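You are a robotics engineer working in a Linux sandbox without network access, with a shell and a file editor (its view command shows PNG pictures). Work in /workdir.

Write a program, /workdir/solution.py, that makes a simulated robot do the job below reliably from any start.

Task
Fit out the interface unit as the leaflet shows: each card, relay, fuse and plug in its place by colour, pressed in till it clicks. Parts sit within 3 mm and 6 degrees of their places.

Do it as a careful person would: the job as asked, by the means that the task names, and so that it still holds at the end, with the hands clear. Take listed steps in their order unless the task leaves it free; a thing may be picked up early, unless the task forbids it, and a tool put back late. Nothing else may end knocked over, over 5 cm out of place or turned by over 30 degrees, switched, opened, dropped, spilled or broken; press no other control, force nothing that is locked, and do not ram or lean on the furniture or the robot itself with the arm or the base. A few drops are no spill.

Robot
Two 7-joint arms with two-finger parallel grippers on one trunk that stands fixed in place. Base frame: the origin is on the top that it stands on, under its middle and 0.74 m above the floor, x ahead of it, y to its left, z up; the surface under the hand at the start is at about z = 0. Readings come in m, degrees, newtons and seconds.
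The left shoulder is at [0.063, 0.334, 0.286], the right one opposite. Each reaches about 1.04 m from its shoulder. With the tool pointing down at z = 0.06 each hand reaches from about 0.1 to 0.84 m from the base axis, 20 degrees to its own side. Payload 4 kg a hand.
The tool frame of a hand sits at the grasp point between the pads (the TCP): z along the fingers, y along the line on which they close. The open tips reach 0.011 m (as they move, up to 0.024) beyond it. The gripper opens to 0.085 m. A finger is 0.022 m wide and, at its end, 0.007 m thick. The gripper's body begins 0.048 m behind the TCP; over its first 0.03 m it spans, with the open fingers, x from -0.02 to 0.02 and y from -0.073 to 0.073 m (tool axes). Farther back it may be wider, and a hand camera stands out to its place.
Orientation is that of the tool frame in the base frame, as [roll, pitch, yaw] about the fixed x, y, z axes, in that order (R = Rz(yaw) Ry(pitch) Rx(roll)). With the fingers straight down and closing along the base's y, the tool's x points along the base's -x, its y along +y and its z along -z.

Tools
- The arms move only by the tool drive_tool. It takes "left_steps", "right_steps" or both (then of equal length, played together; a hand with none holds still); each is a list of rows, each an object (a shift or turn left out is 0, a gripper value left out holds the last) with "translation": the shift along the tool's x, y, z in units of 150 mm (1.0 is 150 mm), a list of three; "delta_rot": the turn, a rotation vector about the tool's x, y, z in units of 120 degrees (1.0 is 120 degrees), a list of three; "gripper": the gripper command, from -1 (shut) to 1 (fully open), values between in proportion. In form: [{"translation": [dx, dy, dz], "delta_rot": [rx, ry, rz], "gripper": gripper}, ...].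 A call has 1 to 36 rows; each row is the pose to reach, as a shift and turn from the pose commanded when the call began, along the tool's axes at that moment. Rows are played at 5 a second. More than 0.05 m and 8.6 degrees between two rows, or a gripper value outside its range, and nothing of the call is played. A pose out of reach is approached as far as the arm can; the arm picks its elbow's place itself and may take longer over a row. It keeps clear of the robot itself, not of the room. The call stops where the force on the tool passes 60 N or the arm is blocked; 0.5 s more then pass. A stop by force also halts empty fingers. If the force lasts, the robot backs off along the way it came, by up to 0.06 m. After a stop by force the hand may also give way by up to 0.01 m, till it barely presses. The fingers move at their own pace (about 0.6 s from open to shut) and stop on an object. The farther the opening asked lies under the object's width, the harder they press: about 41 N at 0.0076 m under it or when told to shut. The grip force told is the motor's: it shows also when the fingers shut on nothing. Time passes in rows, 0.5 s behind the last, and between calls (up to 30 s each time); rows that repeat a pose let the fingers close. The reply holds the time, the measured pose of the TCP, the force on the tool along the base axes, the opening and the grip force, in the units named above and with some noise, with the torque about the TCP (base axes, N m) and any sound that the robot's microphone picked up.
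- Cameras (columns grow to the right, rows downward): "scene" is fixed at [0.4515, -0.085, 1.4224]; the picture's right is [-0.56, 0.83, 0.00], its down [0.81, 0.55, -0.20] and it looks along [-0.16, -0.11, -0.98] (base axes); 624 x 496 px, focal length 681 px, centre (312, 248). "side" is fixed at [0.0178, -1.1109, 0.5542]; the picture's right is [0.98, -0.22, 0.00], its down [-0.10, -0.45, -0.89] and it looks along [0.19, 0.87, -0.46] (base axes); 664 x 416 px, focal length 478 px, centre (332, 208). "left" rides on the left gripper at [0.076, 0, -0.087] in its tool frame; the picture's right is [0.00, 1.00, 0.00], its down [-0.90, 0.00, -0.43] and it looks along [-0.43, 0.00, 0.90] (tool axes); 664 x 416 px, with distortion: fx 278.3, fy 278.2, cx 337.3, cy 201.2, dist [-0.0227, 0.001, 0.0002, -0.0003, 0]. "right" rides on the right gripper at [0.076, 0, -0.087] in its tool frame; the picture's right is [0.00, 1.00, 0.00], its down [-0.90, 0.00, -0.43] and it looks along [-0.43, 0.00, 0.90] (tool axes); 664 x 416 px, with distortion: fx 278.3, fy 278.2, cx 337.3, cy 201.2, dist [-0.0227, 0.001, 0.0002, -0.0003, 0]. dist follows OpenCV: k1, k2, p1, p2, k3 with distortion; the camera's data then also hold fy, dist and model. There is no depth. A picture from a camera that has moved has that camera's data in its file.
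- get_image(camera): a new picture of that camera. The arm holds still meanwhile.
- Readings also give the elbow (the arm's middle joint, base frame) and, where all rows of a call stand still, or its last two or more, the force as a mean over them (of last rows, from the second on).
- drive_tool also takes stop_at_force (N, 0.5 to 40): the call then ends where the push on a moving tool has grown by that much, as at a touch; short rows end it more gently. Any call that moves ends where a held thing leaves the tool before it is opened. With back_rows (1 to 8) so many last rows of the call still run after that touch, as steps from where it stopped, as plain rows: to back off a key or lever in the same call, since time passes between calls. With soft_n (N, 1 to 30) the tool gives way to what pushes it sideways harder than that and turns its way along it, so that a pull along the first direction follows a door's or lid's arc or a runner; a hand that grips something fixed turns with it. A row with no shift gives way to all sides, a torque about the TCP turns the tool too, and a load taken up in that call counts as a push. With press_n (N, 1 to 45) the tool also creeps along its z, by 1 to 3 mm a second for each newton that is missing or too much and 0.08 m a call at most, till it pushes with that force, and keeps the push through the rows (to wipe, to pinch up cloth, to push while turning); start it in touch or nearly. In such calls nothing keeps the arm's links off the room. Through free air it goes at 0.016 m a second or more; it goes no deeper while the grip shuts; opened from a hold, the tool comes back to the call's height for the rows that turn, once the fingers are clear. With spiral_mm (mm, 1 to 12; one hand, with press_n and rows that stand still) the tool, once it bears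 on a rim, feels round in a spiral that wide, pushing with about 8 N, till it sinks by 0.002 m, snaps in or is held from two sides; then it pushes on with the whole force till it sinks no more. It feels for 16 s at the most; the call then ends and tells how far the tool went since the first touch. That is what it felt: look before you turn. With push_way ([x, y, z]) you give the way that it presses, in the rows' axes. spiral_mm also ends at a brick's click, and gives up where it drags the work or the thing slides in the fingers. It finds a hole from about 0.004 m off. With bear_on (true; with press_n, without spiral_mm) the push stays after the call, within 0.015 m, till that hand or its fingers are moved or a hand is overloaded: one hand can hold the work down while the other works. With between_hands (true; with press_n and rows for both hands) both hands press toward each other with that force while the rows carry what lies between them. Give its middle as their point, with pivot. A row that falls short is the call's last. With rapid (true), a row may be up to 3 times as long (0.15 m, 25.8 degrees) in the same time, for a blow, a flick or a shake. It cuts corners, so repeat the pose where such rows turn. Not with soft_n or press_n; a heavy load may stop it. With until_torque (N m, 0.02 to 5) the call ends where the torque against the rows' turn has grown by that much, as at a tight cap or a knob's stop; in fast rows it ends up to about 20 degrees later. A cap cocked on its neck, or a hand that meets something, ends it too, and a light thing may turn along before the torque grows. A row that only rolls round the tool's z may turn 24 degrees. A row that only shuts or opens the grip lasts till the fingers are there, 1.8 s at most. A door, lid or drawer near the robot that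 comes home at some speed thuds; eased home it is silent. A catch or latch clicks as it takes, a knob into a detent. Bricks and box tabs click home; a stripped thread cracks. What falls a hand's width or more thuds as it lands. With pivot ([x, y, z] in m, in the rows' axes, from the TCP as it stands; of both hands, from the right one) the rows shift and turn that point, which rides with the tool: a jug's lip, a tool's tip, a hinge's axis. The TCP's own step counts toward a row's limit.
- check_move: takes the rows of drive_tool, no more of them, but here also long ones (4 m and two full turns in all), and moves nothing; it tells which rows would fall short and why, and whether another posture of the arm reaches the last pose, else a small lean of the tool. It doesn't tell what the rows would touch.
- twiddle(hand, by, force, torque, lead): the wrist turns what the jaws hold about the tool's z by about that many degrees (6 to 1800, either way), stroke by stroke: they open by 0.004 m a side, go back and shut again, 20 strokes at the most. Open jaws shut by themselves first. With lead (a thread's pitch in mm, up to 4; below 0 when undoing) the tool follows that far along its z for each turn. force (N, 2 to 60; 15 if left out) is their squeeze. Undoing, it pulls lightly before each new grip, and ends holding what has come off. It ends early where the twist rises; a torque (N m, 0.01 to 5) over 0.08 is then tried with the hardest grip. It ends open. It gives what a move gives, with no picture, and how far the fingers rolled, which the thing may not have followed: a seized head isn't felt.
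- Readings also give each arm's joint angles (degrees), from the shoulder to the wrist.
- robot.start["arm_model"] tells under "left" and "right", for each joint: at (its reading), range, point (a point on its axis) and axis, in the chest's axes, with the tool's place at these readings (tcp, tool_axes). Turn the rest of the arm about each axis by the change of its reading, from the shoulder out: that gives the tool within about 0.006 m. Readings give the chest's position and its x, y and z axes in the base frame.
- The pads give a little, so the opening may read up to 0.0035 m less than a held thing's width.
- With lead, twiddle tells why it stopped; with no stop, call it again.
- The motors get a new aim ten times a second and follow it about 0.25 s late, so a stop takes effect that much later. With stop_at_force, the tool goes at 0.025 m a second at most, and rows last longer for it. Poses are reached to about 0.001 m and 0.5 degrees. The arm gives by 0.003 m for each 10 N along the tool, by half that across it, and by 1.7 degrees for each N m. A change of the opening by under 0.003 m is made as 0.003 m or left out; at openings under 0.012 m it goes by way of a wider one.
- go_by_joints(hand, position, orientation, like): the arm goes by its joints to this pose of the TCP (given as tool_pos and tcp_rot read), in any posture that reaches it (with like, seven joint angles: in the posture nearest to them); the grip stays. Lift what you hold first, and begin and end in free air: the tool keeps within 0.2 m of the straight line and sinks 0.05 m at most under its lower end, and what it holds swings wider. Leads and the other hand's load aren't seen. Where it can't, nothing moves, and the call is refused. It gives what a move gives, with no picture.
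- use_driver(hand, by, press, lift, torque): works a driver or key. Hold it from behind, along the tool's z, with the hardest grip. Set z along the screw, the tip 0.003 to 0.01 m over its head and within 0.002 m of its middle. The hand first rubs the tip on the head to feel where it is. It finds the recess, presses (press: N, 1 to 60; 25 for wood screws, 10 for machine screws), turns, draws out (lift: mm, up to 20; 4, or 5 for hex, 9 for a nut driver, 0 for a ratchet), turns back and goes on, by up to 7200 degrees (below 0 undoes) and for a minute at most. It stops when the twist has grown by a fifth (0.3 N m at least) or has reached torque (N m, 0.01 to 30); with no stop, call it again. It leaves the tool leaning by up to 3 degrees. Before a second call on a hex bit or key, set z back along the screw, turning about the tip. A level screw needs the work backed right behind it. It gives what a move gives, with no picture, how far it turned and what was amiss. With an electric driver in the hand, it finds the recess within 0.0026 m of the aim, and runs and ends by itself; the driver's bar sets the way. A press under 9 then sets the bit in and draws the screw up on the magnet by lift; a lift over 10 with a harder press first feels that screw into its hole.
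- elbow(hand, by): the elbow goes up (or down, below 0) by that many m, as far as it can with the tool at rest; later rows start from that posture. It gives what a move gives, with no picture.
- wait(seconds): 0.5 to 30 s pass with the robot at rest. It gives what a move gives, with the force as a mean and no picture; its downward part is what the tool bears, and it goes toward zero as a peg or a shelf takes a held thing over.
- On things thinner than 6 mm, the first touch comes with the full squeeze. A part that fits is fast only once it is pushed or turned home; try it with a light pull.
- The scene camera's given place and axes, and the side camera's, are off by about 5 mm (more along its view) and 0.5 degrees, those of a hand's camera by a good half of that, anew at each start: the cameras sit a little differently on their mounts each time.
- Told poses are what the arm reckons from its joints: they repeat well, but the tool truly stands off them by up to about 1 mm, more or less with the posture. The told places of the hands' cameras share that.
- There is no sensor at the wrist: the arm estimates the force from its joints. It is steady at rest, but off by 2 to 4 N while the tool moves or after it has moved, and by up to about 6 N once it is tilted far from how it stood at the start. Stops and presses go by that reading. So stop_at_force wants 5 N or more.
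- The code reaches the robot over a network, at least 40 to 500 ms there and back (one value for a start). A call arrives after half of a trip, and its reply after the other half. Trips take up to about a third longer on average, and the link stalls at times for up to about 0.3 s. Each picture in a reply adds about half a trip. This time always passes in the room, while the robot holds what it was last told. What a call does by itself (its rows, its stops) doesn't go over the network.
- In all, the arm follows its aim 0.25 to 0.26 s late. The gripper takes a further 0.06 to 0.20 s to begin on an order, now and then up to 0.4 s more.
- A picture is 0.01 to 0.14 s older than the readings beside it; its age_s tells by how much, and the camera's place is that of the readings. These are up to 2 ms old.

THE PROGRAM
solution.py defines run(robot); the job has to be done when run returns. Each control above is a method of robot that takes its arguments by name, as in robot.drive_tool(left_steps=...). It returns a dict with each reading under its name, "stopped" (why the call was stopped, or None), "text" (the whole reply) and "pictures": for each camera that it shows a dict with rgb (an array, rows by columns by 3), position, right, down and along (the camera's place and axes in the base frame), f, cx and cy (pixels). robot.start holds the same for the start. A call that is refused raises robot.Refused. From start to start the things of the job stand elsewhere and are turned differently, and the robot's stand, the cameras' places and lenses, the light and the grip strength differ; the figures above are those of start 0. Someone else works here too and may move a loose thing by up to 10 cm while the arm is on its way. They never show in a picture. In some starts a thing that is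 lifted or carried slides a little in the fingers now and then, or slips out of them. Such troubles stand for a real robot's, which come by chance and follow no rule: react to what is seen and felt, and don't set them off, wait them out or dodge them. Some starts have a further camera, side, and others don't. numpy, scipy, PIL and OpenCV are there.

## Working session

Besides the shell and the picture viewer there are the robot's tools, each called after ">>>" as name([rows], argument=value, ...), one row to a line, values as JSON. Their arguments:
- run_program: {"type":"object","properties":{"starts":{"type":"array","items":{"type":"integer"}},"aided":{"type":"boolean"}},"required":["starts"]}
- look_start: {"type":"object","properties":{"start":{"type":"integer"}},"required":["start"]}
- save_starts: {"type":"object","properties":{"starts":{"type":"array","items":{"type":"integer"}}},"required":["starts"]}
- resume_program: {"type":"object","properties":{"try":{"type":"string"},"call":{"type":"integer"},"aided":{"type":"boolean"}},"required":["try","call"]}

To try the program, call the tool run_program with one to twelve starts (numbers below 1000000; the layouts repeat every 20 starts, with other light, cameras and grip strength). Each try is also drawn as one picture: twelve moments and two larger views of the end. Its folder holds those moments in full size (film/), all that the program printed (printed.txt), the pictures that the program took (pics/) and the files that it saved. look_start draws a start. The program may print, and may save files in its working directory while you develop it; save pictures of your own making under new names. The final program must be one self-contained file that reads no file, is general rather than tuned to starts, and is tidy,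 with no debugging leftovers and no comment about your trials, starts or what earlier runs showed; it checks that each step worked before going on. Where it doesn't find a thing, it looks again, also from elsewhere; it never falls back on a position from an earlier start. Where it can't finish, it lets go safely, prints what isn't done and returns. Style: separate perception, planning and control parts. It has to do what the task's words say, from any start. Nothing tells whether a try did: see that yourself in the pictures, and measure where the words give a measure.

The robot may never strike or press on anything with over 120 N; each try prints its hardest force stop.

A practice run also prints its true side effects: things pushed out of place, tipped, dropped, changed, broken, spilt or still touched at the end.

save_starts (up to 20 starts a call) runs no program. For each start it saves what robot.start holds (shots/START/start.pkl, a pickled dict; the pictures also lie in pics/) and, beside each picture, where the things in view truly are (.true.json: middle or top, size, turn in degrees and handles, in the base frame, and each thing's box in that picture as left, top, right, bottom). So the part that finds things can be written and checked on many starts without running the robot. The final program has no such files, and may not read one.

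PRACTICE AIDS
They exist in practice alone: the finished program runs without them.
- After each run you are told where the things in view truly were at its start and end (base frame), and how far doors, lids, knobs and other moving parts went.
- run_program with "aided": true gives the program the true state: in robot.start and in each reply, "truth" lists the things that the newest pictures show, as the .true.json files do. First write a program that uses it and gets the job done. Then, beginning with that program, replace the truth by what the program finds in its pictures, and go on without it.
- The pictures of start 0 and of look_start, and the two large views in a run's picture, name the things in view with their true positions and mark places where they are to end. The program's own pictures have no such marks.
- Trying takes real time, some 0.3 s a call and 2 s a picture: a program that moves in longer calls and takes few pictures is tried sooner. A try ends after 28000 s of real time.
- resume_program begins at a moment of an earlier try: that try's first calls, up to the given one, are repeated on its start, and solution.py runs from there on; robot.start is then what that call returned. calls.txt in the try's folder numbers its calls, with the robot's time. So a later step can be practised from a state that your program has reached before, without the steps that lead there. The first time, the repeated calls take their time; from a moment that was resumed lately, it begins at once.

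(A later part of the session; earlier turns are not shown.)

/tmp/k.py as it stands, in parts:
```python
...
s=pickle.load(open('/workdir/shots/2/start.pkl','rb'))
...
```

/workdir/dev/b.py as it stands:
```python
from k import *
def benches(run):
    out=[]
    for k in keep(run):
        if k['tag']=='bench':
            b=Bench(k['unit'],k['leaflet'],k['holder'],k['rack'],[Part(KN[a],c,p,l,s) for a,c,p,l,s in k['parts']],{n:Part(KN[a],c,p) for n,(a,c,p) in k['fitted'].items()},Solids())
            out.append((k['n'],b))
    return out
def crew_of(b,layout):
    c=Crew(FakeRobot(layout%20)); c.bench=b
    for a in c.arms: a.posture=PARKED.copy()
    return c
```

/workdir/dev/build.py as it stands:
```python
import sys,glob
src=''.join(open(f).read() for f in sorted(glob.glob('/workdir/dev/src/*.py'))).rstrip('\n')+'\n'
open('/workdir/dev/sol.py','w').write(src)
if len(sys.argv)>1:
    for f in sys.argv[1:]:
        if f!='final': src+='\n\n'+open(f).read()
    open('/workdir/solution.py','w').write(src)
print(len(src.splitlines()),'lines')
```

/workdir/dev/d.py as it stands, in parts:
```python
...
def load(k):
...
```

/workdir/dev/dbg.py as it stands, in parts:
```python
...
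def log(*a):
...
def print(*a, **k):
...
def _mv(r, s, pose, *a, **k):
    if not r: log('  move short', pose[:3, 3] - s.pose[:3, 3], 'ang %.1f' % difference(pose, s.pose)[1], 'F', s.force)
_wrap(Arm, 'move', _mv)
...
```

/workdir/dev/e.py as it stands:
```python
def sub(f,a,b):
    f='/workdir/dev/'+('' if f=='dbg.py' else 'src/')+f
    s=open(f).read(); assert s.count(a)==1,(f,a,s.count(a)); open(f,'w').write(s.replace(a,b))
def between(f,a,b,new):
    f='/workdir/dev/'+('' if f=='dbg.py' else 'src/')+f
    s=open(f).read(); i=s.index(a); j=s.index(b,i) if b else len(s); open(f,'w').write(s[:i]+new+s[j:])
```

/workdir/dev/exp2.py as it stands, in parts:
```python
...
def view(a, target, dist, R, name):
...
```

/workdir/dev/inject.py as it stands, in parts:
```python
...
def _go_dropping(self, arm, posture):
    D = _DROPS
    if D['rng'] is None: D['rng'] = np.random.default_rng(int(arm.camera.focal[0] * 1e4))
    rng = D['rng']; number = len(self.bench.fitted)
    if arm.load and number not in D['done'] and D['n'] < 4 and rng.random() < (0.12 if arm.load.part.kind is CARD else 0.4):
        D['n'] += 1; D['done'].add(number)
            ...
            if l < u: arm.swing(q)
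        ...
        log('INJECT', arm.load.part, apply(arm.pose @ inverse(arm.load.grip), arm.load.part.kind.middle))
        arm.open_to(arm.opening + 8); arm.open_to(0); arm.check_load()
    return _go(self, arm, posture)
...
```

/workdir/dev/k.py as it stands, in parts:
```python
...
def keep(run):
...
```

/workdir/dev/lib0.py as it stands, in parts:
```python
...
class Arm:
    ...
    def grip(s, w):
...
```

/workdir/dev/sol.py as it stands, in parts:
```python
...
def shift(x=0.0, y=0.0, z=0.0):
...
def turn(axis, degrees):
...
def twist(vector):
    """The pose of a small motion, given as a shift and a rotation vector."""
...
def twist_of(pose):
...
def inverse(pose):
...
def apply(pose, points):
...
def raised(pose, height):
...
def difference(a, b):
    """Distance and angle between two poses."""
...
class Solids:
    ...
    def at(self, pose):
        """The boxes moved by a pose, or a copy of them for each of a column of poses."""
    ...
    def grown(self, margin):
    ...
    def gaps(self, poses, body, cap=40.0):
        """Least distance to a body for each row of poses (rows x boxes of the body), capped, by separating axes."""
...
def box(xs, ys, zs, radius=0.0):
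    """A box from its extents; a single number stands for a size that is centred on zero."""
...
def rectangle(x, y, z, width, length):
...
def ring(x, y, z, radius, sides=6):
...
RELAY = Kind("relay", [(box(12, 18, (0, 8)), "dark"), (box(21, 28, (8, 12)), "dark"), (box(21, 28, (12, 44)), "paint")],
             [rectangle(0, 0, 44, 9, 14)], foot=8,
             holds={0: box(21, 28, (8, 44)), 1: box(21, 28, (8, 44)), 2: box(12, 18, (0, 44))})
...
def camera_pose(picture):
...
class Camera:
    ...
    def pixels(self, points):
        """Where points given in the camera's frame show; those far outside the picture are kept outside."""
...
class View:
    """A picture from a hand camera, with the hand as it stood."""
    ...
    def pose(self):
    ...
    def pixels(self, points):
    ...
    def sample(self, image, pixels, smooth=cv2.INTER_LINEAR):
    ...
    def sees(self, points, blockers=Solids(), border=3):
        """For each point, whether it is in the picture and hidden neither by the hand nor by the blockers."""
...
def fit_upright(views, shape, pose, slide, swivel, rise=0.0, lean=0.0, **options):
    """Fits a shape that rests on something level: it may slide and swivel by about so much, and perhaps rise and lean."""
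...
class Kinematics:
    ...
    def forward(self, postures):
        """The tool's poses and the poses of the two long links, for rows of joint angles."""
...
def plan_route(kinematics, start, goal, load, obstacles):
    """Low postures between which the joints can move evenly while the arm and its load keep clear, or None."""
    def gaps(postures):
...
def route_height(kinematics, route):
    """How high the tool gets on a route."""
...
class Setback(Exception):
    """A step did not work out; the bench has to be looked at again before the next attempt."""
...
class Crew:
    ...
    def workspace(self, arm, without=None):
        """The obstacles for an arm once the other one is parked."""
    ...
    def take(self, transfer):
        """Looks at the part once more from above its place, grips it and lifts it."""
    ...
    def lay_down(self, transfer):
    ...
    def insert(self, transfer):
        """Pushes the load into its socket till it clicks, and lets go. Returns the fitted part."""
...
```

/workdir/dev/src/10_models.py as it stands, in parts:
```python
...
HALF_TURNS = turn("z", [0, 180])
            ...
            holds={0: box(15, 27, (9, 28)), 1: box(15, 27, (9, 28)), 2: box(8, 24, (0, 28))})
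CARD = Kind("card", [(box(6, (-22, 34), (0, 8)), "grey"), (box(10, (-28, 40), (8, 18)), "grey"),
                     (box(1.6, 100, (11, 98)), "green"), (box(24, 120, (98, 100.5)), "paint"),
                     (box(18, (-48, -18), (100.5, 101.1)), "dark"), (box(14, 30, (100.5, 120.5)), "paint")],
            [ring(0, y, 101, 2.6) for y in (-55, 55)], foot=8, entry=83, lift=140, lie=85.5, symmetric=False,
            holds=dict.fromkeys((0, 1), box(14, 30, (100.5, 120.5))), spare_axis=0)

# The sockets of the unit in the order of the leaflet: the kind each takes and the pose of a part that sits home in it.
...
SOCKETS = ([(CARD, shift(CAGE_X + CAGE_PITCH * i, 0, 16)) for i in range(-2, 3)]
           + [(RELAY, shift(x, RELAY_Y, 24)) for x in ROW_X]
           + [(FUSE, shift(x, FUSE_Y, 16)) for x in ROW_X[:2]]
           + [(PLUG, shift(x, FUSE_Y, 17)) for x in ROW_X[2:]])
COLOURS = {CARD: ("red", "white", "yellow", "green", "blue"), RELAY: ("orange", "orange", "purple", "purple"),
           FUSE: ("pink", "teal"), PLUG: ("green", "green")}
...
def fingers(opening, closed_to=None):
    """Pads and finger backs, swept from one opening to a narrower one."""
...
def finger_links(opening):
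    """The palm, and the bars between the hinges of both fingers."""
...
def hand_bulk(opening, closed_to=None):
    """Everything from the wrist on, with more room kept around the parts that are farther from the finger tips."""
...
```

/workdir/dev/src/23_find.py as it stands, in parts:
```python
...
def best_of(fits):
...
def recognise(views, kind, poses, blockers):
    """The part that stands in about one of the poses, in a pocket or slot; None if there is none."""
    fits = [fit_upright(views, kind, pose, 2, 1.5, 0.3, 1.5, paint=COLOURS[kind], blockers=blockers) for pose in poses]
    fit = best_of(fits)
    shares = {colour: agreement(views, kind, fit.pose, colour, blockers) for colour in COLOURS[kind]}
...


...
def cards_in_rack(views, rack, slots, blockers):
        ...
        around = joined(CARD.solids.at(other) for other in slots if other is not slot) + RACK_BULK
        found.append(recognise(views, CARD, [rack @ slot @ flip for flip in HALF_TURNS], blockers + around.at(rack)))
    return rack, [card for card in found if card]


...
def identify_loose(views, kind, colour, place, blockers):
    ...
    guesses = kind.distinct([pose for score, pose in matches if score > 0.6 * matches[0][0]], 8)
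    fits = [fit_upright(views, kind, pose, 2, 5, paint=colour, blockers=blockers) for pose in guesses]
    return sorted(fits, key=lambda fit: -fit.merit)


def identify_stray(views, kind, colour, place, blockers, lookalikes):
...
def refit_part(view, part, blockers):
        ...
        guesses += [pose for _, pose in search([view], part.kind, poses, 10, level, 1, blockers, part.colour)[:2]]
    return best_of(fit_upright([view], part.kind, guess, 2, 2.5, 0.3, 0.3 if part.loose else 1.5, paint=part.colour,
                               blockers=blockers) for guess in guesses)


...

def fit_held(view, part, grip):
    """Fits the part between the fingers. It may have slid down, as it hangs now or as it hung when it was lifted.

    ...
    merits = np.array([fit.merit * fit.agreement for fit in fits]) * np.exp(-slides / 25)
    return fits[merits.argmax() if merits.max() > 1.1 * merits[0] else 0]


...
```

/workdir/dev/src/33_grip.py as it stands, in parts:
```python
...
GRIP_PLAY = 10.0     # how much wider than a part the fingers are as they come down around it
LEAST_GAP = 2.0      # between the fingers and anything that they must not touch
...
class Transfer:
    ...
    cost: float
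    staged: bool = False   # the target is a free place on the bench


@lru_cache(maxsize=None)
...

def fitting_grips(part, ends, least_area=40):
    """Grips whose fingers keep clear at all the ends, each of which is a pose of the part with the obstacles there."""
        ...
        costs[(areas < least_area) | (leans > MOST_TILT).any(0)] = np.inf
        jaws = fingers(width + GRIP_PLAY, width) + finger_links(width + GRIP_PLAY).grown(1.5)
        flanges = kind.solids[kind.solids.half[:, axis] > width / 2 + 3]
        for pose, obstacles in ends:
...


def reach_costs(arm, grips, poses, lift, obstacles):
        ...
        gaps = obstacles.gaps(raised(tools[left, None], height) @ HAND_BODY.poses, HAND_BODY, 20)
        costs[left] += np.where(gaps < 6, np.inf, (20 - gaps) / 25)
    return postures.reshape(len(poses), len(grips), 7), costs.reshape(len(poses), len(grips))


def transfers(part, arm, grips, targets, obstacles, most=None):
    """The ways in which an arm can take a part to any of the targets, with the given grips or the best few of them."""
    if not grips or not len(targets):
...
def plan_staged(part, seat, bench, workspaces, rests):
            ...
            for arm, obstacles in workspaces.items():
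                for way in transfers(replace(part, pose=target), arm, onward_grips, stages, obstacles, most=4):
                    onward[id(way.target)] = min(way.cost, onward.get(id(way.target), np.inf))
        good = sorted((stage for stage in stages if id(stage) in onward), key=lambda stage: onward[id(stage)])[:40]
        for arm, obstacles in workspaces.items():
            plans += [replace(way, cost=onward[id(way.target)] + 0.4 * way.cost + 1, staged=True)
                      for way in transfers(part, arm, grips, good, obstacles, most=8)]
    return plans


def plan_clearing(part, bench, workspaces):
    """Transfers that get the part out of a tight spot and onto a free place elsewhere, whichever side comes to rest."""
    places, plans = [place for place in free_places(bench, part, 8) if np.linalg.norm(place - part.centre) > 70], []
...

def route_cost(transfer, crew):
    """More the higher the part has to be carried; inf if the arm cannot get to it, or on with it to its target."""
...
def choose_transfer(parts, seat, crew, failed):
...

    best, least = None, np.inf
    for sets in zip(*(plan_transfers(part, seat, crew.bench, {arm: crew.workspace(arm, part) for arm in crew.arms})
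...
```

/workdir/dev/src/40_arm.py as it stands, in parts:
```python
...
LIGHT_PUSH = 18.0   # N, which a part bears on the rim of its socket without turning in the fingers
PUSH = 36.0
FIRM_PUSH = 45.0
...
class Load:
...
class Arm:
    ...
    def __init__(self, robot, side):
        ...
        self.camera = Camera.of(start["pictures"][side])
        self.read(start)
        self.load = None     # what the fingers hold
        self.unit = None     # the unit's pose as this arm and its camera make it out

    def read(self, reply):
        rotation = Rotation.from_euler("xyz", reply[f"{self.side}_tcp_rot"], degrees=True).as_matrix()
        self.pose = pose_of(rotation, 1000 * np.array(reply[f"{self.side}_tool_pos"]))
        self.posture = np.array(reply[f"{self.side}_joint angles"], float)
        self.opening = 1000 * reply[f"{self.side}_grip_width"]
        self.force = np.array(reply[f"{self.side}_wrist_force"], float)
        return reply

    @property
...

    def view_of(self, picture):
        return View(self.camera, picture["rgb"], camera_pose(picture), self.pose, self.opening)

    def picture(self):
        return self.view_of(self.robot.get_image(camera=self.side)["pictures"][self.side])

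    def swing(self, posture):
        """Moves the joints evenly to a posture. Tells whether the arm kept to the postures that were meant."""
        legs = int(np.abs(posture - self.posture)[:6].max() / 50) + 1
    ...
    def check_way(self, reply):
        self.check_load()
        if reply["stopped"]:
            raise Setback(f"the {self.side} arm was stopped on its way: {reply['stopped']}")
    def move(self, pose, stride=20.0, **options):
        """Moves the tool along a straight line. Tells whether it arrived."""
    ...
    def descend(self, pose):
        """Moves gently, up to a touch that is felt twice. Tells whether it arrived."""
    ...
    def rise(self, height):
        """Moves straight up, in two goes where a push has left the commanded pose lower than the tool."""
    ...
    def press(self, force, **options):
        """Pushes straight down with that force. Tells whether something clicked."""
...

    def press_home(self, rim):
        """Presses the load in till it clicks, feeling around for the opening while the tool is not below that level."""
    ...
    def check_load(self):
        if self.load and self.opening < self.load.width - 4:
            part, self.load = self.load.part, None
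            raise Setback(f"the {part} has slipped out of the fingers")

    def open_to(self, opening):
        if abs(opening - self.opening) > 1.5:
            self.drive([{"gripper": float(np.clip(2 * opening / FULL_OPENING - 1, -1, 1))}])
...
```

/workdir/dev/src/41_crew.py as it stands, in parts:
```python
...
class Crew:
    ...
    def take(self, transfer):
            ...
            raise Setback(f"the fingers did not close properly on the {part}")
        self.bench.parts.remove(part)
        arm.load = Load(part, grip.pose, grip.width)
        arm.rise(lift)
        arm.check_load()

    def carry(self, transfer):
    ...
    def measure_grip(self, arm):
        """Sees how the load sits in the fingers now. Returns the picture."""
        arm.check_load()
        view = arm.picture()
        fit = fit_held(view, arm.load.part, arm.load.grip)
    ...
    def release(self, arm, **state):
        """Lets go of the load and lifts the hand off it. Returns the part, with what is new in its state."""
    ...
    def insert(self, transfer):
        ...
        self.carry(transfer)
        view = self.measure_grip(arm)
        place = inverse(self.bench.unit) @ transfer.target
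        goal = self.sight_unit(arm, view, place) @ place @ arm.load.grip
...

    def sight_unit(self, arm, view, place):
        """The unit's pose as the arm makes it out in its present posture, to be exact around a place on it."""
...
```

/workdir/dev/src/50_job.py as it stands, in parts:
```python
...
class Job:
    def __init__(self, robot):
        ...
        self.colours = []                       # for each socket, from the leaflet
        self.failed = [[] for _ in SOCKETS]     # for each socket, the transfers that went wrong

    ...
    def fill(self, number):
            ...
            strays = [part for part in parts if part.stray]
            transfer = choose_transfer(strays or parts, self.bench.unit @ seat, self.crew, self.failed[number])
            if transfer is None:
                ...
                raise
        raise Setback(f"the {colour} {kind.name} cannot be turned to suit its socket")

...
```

```bash
cd /workdir; cat > /tmp/ed.py <<'E'
import sys; sys.path.insert(0,'/workdir/dev')
from e import *
# models
sub('10_models.py','(box(10, (-28, 40), (8, 18)), "grey")','(box(10, (-27, 39), (8, 18)), "grey")')
sub('10_models.py','''            [ring(0, y, 101, 2.6) for y in (-55, 55)], foot=8, entry=83, lift=140, lie=85.5, symmetric=False,
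            holds=dict.fromkeys((0, 1), box(14, 30, (100.5, 120.5))), spare_axis=0)
''','''            [ring(0, y, 101, 2.6) for y in (-55, 55)] + [rectangle(0, 6, 18, 1.8, 66)],
            foot=8, entry=83, lift=140, lie=85.5, symmetric=False,
            holds=dict.fromkeys((0, 1), box(14, 30, (100.5, 120.5))), spare_axis=0)
CARD_SEAM = np.array([(0.9, y, 18.2) for y in range(-23, 36, 2)])   # where its connector meets its green board
CARD_LEAN = shift(z=100) @ turn("y", 2) @ shift(z=-100)             # in a slot it leans to its heavier side
''')
# perception
sub('23_find.py','fits = [fit_upright(views, kind, pose, 2, 1.5, 0.3, 1.5, paint=COLOURS[kind], blockers=blockers) for pose in poses]\n    fit = best_of(fits)',
 'fit = best_of(fit_upright(views, kind, pose, 2, 1.5, 0.3, 0.3, paint=COLOURS[kind], blockers=blockers)\n                  for pose in poses)')
sub('23_find.py','[rack @ slot @ flip for flip in HALF_TURNS], blockers','rack @ slot @ HALF_TURNS @ CARD_LEAN, blockers')
sub('23_find.py','''    return best_of(fit_upright([view], part.kind, guess, 2, 2.5, 0.3, 0.3 if part.loose else 1.5, paint=part.colour,
                               blockers=blockers) for guess in guesses)''','''    return best_of(fit_upright([view], part.kind, guess, 2, 2.5, 0.3, 0.2, paint=part.colour, blockers=blockers)
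                   for guess in guesses)''')
sub('23_find.py','''    fits = [fit_upright(views, kind, pose, 2, 5, paint=colour, blockers=blockers) for pose in guesses]
    return sorted(fits, key=lambda fit: -fit.merit)
''','''    fits = [fit_upright(views, kind, pose, 2, 5, paint=colour, blockers=blockers) for pose in guesses]
    return sorted((fit for fit in fits if blockers.gaps(fit.pose @ kind.solids.poses[None], kind.solids)[0] > -2.5),
                  key=lambda fit: -fit.merit)
''')
sub('23_find.py','''def fit_held(view, part, grip):''','''def swung_to_seam(view, pose, pads):
    """The pose of a held card, swung about the pads till the board ends where the green ends, if that is in view."""
    poses = pads @ turn("y", np.arange(-4, 4.01, 0.1)) @ inverse(pads) @ pose
    seam = CARD_SEAM * (np.sign(apply(inverse(pose), view.eye)[0]), 1, 1)
    points = np.array([apply(swung, seam) for swung in poses])
    green = np.median(view.sample(view.image, view.pixels(points)) * view.camera.gains @ (-0.5, 1, -0.5), axis=1)
    green[~view.sees(points.mean(1), CARD.solids[3].at(pose).grown(1))] = np.nan
    drops = np.nan_to_num(np.convolve(green, np.repeat([-0.1, 0, 0.1], [10, 1, 10]), "valid"))
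    return poses[drops.argmax() + 10] if drops.max() > 4.5 else pose


def fit_held(view, part, grip):''')
sub('23_find.py','''    return fits[merits.argmax() if merits.max() > 1.1 * merits[0] else 0]
''','''    fit = fits[merits.argmax() if merits.max() > 1.1 * merits[0] else 0]
    return replace(fit, pose=swung_to_seam(view, fit.pose, pads)) if part.kind is CARD else fit
''')
# planning
sub('33_grip.py','''    staged: bool = False   # the target is a free place on the bench
''','''    staged: bool = False        # the target is a free place on the bench
    onward: "Transfer" = None   # how the part is meant to get on from there
''')
sub('33_grip.py','''def fitting_grips(part,''','''def jaws_around(width):
    """The room that the fingers need to come down around a part and close on it."""
    return fingers(width + GRIP_PLAY, width) + finger_links(width + GRIP_PLAY).grown(1.5)


def fitting_grips(part,''')
sub('33_grip.py','        jaws = fingers(width + GRIP_PLAY, width) + finger_links(width + GRIP_PLAY).grown(1.5)\n','        jaws = jaws_around(width)\n')
sub('33_grip.py','''        costs[left] += np.where(gaps < 6, np.inf, (20 - gaps) / 25)
''','''        costs[left] += np.where(gaps < 6, np.inf, (20 - gaps) / 25)
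    widths = np.tile([grip.width for grip in grips], len(poses))
    for width in set(widths):
        left, jaws = np.isfinite(costs) & (widths == width), jaws_around(width)
        costs[left] += np.where(obstacles.gaps(tools[left, None] @ jaws.poses, jaws, 5) < LEAST_GAP, np.inf, 0)
''')
between('33_grip.py','''                for way in transfers(replace(part, pose=target)''','def plan_clearing','''                for way in transfers(replace(part, pose=target), arm, onward_grips, stages, obstacles, most=4):
                    onward[id(way.target)] = min(way, onward.get(id(way.target), way), key=lambda one: one.cost)
        good = [way.target for way in sorted(onward.values(), key=lambda way: way.cost)[:40]]
        for arm, obstacles in workspaces.items():
            for way in transfers(part, arm, grips, good, obstacles, most=8):
                then = onward[id(way.target)]
                plans.append(replace(way, cost=then.cost + 0.4 * way.cost + 1, staged=True, onward=then))
    return plans


''')
between('33_grip.py','def route_cost(','    best, least = None','''def carrying_cost(transfer, obstacles):
    """More the higher the part has to be carried; inf if there is no route for it."""
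    start, goal, kinematics = transfer.above_source, transfer.above_target, transfer.arm.kinematics
    laden = hand_bulk(transfer.grip.width) + transfer.part.kind.solids.at(inverse(transfer.grip.pose))
    route = plan_route(kinematics, start, goal, laden, obstacles)
    if not route:
        return np.inf
    climb = route_height(kinematics, [start] + route) - kinematics.forward([start, goal])[0][:, 2, 3].max()
    return max(climb - 70, 0) / 120


def route_cost(transfer, crew):
    """The cost of carrying the part all the way to its socket; inf if an arm cannot get to it or on with it."""
    arm, hand = transfer.arm, hand_bulk(transfer.grip.width + GRIP_PLAY)
    if not plan_route(arm.kinematics, arm.posture, transfer.above_source, hand, crew.workspace(arm)):
        return np.inf
    return sum(carrying_cost(leg, crew.workspace(leg.arm, transfer.part)) for leg in (transfer, transfer.onward) if leg)


def choose_transfer(parts, seat, crew, earlier):
    """The best transfer of one of the parts toward the seat, unlike the earlier ones; None if there is none."""

    def rating(plan):
        grips = sum(old.arm is plan.arm and difference(old.grip.pose, plan.grip.pose)[1] < 12 for old in earlier)
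        places = sum(plan.staged and np.linalg.norm(old.target[:3, 3] - plan.target[:3, 3]) < 50 for old in earlier)
        return (plan.cost + 0.7 * plan.arm.is_parked + 1.2 * grips + 3 * places
                + 2.5 * (plan.part.stray and not plan.staged))

''')
# job
sub('50_job.py','self.failed = [[] for _ in SOCKETS]     # for each socket, the transfers that went wrong','self.tried = [[] for _ in SOCKETS]      # for each socket, the transfers begun so far')
between('50_job.py','            transfer = choose_transfer(','        raise Setback(f"the {colour} {kind.name} cannot be turned','''            transfer = choose_transfer(strays or parts, self.bench.unit @ seat, self.crew, self.tried[number])
            if transfer is None:
                raise Setback(f"no {colour} {kind.name} can be {'reached' if parts else 'found'}")
            self.tried[number].append(transfer)
            self.crew.take(transfer)
            if not transfer.staged:
                self.bench.fitted[number] = self.crew.insert(transfer)
                return
            self.crew.lay_down(transfer)
''')
E
python3 /tmp/ed.py
```

```text
(no output)
```

```bash
cd /workdir; cat > /tmp/ed.py <<'E'
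import sys; sys.path.insert(0,'/workdir/dev')
from e import *
sub('33_grip.py','''        grips = sum(old.arm is plan.arm and difference(old.grip.pose, plan.grip.pose)[1] < 12 for old in earlier)
        places = sum(plan.staged and np.linalg.norm(old.target[:3, 3] - plan.target[:3, 3]) < 50 for old in earlier)
''','''        alike = [old for old in earlier if old.staged == plan.staged]
        grips = sum(old.arm is plan.arm and difference(old.grip.pose, plan.grip.pose)[1] < 12 for old in alike)
        places = sum(plan.staged and difference(old.target, plan.target)[0] < 50 for old in alike)
''')
sub('40_arm.py','''        self.read(start)
        self.load = None     # what the fingers hold
        self.unit = None     # the unit's pose as this arm and its camera make it out

    def read(self, reply):
''','''        self.load = None     # what the fingers hold
        self.unit = None     # the unit's pose as this arm and its camera make it out
        self.read(start)

    def read(self, reply):
        """Takes in the readings of a reply. If the load has gone, the hand lifts off whatever is below it."""
''')
sub('40_arm.py','''        self.force = np.array(reply[f"{self.side}_wrist_force"], float)
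        return reply
''','''        if self.load and self.opening < self.load.width - 4:
            part, self.load = self.load.part, None
            self.rise(50)
            raise Setback(f"the {part} has slipped out of the fingers")
        return reply
''')
between('40_arm.py','    def view_of(','    def swing(','''    def picture(self):
        picture = self.read(self.robot.get_image(camera=self.side))["pictures"][self.side]
        return View(self.camera, picture["rgb"], camera_pose(picture), self.pose, self.opening)

''')
sub('40_arm.py','''        self.check_load()
        if reply["stopped"]:''','''        if reply["stopped"]:''')
between('40_arm.py','    def press_home(','    def open_to(','''    def push_in(self, goal):
        """Lowers the load into a socket and presses it home, where the tool is at the goal. Tells whether it clicked.

        On the rim of the socket it feels around for the opening; a load that catches well above it is not forced.
        """
        kind = self.load.part.kind
        rim = goal[2, 3] + kind.foot
        self.move(raised(goal, kind.entry + 18))
        if self.descend(raised(goal, kind.entry + 3)):
            self.descend(raised(goal, kind.foot + 2))
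        if self.press(LIGHT_PUSH):
            return True
        for force, reach in ((PUSH, 3), (PUSH, 3), (FIRM_PUSH, 5)):
            if rim - 2 < self.pose[2, 3] < rim + 16 and self.press(force, spiral_mm=reach):
                return True
            if self.pose[2, 3] < rim - 1.5 and self.press(force):
                return True
        return False

''')
sub('41_crew.py','''        self.bench.parts.remove(part)
        arm.load = Load(part, grip.pose, grip.width)
        arm.rise(lift)
        arm.check_load()
''','''        self.bench.parts.remove(part)
        offset = twist_of(inverse(goal) @ arm.pose) * (1, 0, 1, 0, 1, 0)   # what the closing fingers do not even out
        arm.load = Load(part, grip.pose @ twist(offset), grip.width)
        arm.rise(lift)
''')
sub('41_crew.py','''        arm.check_load()
        view = arm.picture()''','''        view = arm.picture()''')
between('41_crew.py','''        view = self.measure_grip(arm)
        place = inverse''','    def sight_unit','''        place, level = inverse(self.bench.unit) @ transfer.target, arm.pose[2, 3]
        for aside in (0, 1.5, -1.5):
            view = self.measure_grip(arm)
            if arm.push_in(self.sight_unit(arm, view, place) @ place @ shift(aside) @ arm.load.grip):
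                return self.release(arm, pose=transfer.target, loose=False, stray=False)
            arm.rise(level - arm.pose[2, 3])
        raise Setback(f"the {part} does not click into its socket")

''')
sub('dbg.py',", 'F', s.force)",")")
E
python3 /tmp/ed.py; grep -n "\.force\|check_load\|view_of" dev/src/*.py dev/dbg.py dev/inject.py; sed -i 's/; arm.check_load()//' dev/inject.py; python3 dev/s112.py >/dev/null; cat > dev/s112.py <<'E'
from b import *
K=[k for k in keep('031_start112') if k['tag']=='bench' and 'seat' in k]
B=dict(benches('031_start112'))
for k in K:
    if k['n'] in (199,212):
        b=B[k['n']]; c=crew_of(b,112)
        for a,q in zip(c.arms,k['postures']): a.posture=q
        part,=[p for p in b.parts if p.kind is RELAY and p.colour=='orange']
        for i in range(3):
            t=time.time(); p=choose_transfer([part],k['seat'],c,[]); print(p.arm.side,p.staged,p.cost,p.target[:3,3],time.time()-t)
            if not p.staged: break
            part.pose=p.target
E
python3 dev/s112.py; (python3 dev/t.py 0 1 2 3 4 5 6 7 8 9 > /tmp/t1.txt &  python3 dev/t.py 10 11 12 13 14 15 16 17 18 19 > /tmp/t2.txt; wait); cat /tmp/t1.txt /tmp/t2.txt | sed -E 's/\([^)]*\)//g'
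```

```text
dev/inject.py:18:        arm.open_to(arm.opening + 8); arm.open_to(0); arm.check_load()
right True 3.759096772327719 [ 448.04 -421.86   10.5 ] 2.9746899604797363
left False 2.4811212797191704 [353.51 -72.17  24.  ] 0.5105540752410889
right True 3.7338354858532985 [ 408.04 -421.56   10.5 ] 2.666496515274048
left False 2.53810976029105 [353.51 -72.17  24.  ] 0.43819117546081543
0  cL1.1+0.0 cL1.1+0.0 cR1.2+0.0 cL1.1+0.0 cR1.2+0.0 rR0.5+0.0[4s] rR0.5+0.0[5s] rR0.5+0.0 rR2.7+0.0 fR6.7+0.0 fR1.0+0.0 pR5.1+0.0 pR5.1+0.0
1  cR1.5+0.0 cR1.2+0.0 cR2.0+0.0 cR1.3+0.0 cR1.7+0.0 rR3.5+0.3[6s] rL0.2+0.0[5s] rL0.3+0.0 rR3.2+0.0 fR*7.8+0.0 fL0.4+0.0 pL0.6+0.0 pL5.3+0.0
2  cR1.7+0.0 cR1.3+0.0 cL1.8+0.0 cR1.5+0.0 cL2.1+0.0 rL0.5+0.0[4s] rL0.2+0.0[5s] rL0.3+0.0 rL*4.1+1.5[12s] fR7.1+0.0 fL*7.5+0.8[8s] pL0.6+0.0 pL*7.2+0.0
3  cL1.3+0.0 cL1.3+0.0 cL1.4+0.0 cL1.4+0.0 cL1.4+0.0 rL0.3+0.0 rL0.3+0.0 rL2.8+0.0 rL*4.2+0.0 fL5.4+0.0 fR*7.2+0.0 pL4.7+0.0 pL5.3+0.0
4  cL1.5+0.0 cL1.6+0.0 cL1.5+0.0 cL1.6+0.0 cL1.6+0.0 rL2.4+0.0 rL0.3+0.0 rL2.7+0.0 rL2.7+0.0 fL*7.6+0.0 fR0.4+0.0 pL0.8+0.0 pR*5.9+0.0
5  cL1.3+0.0 cL1.2+0.0 cL1.3+0.0 cL1.2+0.0 cL1.3+0.0 rL3.0+0.0 rL0.3+0.0 rL3.9+0.0[4s] rR3.4+0.0 fL2.2+0.0 fL0.4+0.0 pL0.6+0.0 pL0.6+0.0
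6  cL1.9+0.0 cR1.8+0.0 cL1.8+0.0 cL1.8+0.0 cL1.6+0.0 rR4.0+0.0[4s] rL0.4+0.0 rL3.0+0.0 rR6.5+0.1[8s] fL2.3+0.0 fL0.8+0.0 pL0.9+0.0 pL0.8+0.0
7  cR1.2+0.0 cR1.2+0.0 cR1.3+0.0 cR1.3+0.0 cR1.3+0.0 rR0.8+0.0[4s] rR0.8+0.0 rR3.0+0.0 rR*3.7+0.0 fR*8.7+0.0 fR1.0+0.0 pR1.4+0.0[4s] pR1.4+0.0
8  cR1.2+0.0 cR1.3+0.0 cR1.3+0.0 cR1.3+0.0 cR1.3+0.0 rR0.5+0.0 rR0.5+0.0[5s] rR0.5+0.0 rR2.8+0.0 fR*8.8+0.0 fR6.6+0.0 pR1.3+0.0 pR5.5+0.0
9  cL1.4+0.0 cL1.3+0.0 cL1.4+0.0 cL1.3+0.0 cL1.4+0.0 rL2.4+0.0 rL0.2+0.0 rR4.1+0.5[5s] rR3.6+0.0 fR5.7+0.0 fL0.4+0.0 pL0.7+0.0 pR*6.2+0.0
10  cL2.1+0.0 cL2.1+0.0 cL1.8+0.0 cL2.2+0.0 cL1.9+0.0 rL2.7+0.0 rL0.2+0.0[5s] rL0.2+0.0 rR3.7+0.0 fL*8.1+0.0[5s] fL6.7+0.0 pL0.7+0.0 pR*6.4+0.0[4s]
11  cL1.6+0.0 cR1.7+0.0 cL1.5+0.0 cL1.7+0.0 cL1.5+0.0 rL0.3+0.0[4s] rL2.8+0.0 rR3.5+0.0 rR3.4+0.0 fL5.4+0.0 fL6.1+0.0 pL0.7+0.0 pL4.6+0.0
12  cR1.7+0.0 cR1.3+0.0 cL1.7+0.0 cR1.6+0.0 cL1.9+0.0 rL2.8+0.0 rL0.2+0.0 rR4.3+0.0 rR*3.8+0.0 fR5.8+0.0 fL0.3+0.0 pL0.5+0.0[4s] pL0.6+0.0
13  cL1.5+0.0 cL1.6+0.0 cL1.5+0.0 cL1.6+0.0 cL1.5+0.0 rL0.3+0.0[4s] rL0.2+0.0[6s] rL0.2+0.0 rL2.6+0.0 fL*7.0+0.2[4s] fR0.4+0.0 pL0.8+0.0 pL5.3+0.0
14  cL1.4+0.0 cL1.5+0.0 cL1.4+0.0 cL1.5+0.0 cL1.4+0.0 rL0.4+0.0 rL0.2+0.0 rR*4.0+0.0 rR*3.7+0.0 fR5.6+0.0 fL0.4+0.0 pL5.4+0.0 pR*6.4+0.0
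15  cR1.6+0.0 cR1.2+0.0 cL1.5+0.0 cR1.4+0.0 cL1.5+0.0 rR0.4+0.0[4s] rL0.2+0.0[5s] rL0.3+0.0 rR4.3+1.2 fL*7.2+0.0 fL0.4+0.0 pL0.7+0.0 pL*6.5+0.2[10s]
16  cR1.1+0.0 cR1.1+0.0 cR1.2+0.0 cR1.2+0.0 cR1.2+0.0 rR3.0+0.0 rR0.6+0.0 rR3.0+0.0 rR3.9+0.0 fR7.2+0.0 fR6.9+0.0 pR1.3+0.0 pR1.3+0.0
17  cR1.5+0.0 cR1.2+0.0 cL2.0+0.0 cR1.4+0.0 cR1.8+0.0 rL0.3+0.0[4s] rL0.2+0.0[5s] rL0.2+0.0 rR3.3+0.0 fR*7.5+0.0 fL*9.3+0.0 pL0.7+0.0 pL*6.8+0.0
18  cR2.0+0.0 cR1.5+0.0 cL1.8+0.0 cR1.8+0.0 cL2.1+0.0 rR5.5+0.0 rL0.2+0.0 rL*3.8+0.0[4s] rL6.6+0.0 fL5.2+0.0 fL0.4+0.0 pL0.7+0.0 pL6.1+0.0
19  cL1.6+0.0 cL1.7+0.0 cL1.6+0.0 cL1.7+0.0 cL1.6+0.0 rL2.4+0.0 rL0.2+0.0 rL*4.5+0.0 rL*4.0+0.0 fL*7.2+0.0 fR5.9+0.3 pR5.0+0.3 pL*5.9+0.0
```

```bash
cd /workdir; python3 dev/build.py dev/dbg.py; cat > dev/sum.sh <<'E'
#!/bin/bash
for d in /workdir/runs/$1*; do echo "$(basename $d): $(grep -E 'END' $d/log.txt) | staged $(grep -c STAGED $d/log.txt) presses $(grep -c ' press ' $d/log.txt) spirals $(grep -cE ' press [0-9.]+ [0-9]' $d/log.txt) held $(grep -c ' held ' $d/log.txt)"; grep -E ">>>|DBGERR|Traceback|NO ROUTE|inplace False" $d/log.txt | grep -v "Done: every" | grep -v "inplace False" | cut -c1-150 | head -${2:-8}; done
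E
chmod +x dev/sum.sh
```

```text
2090 lines
```

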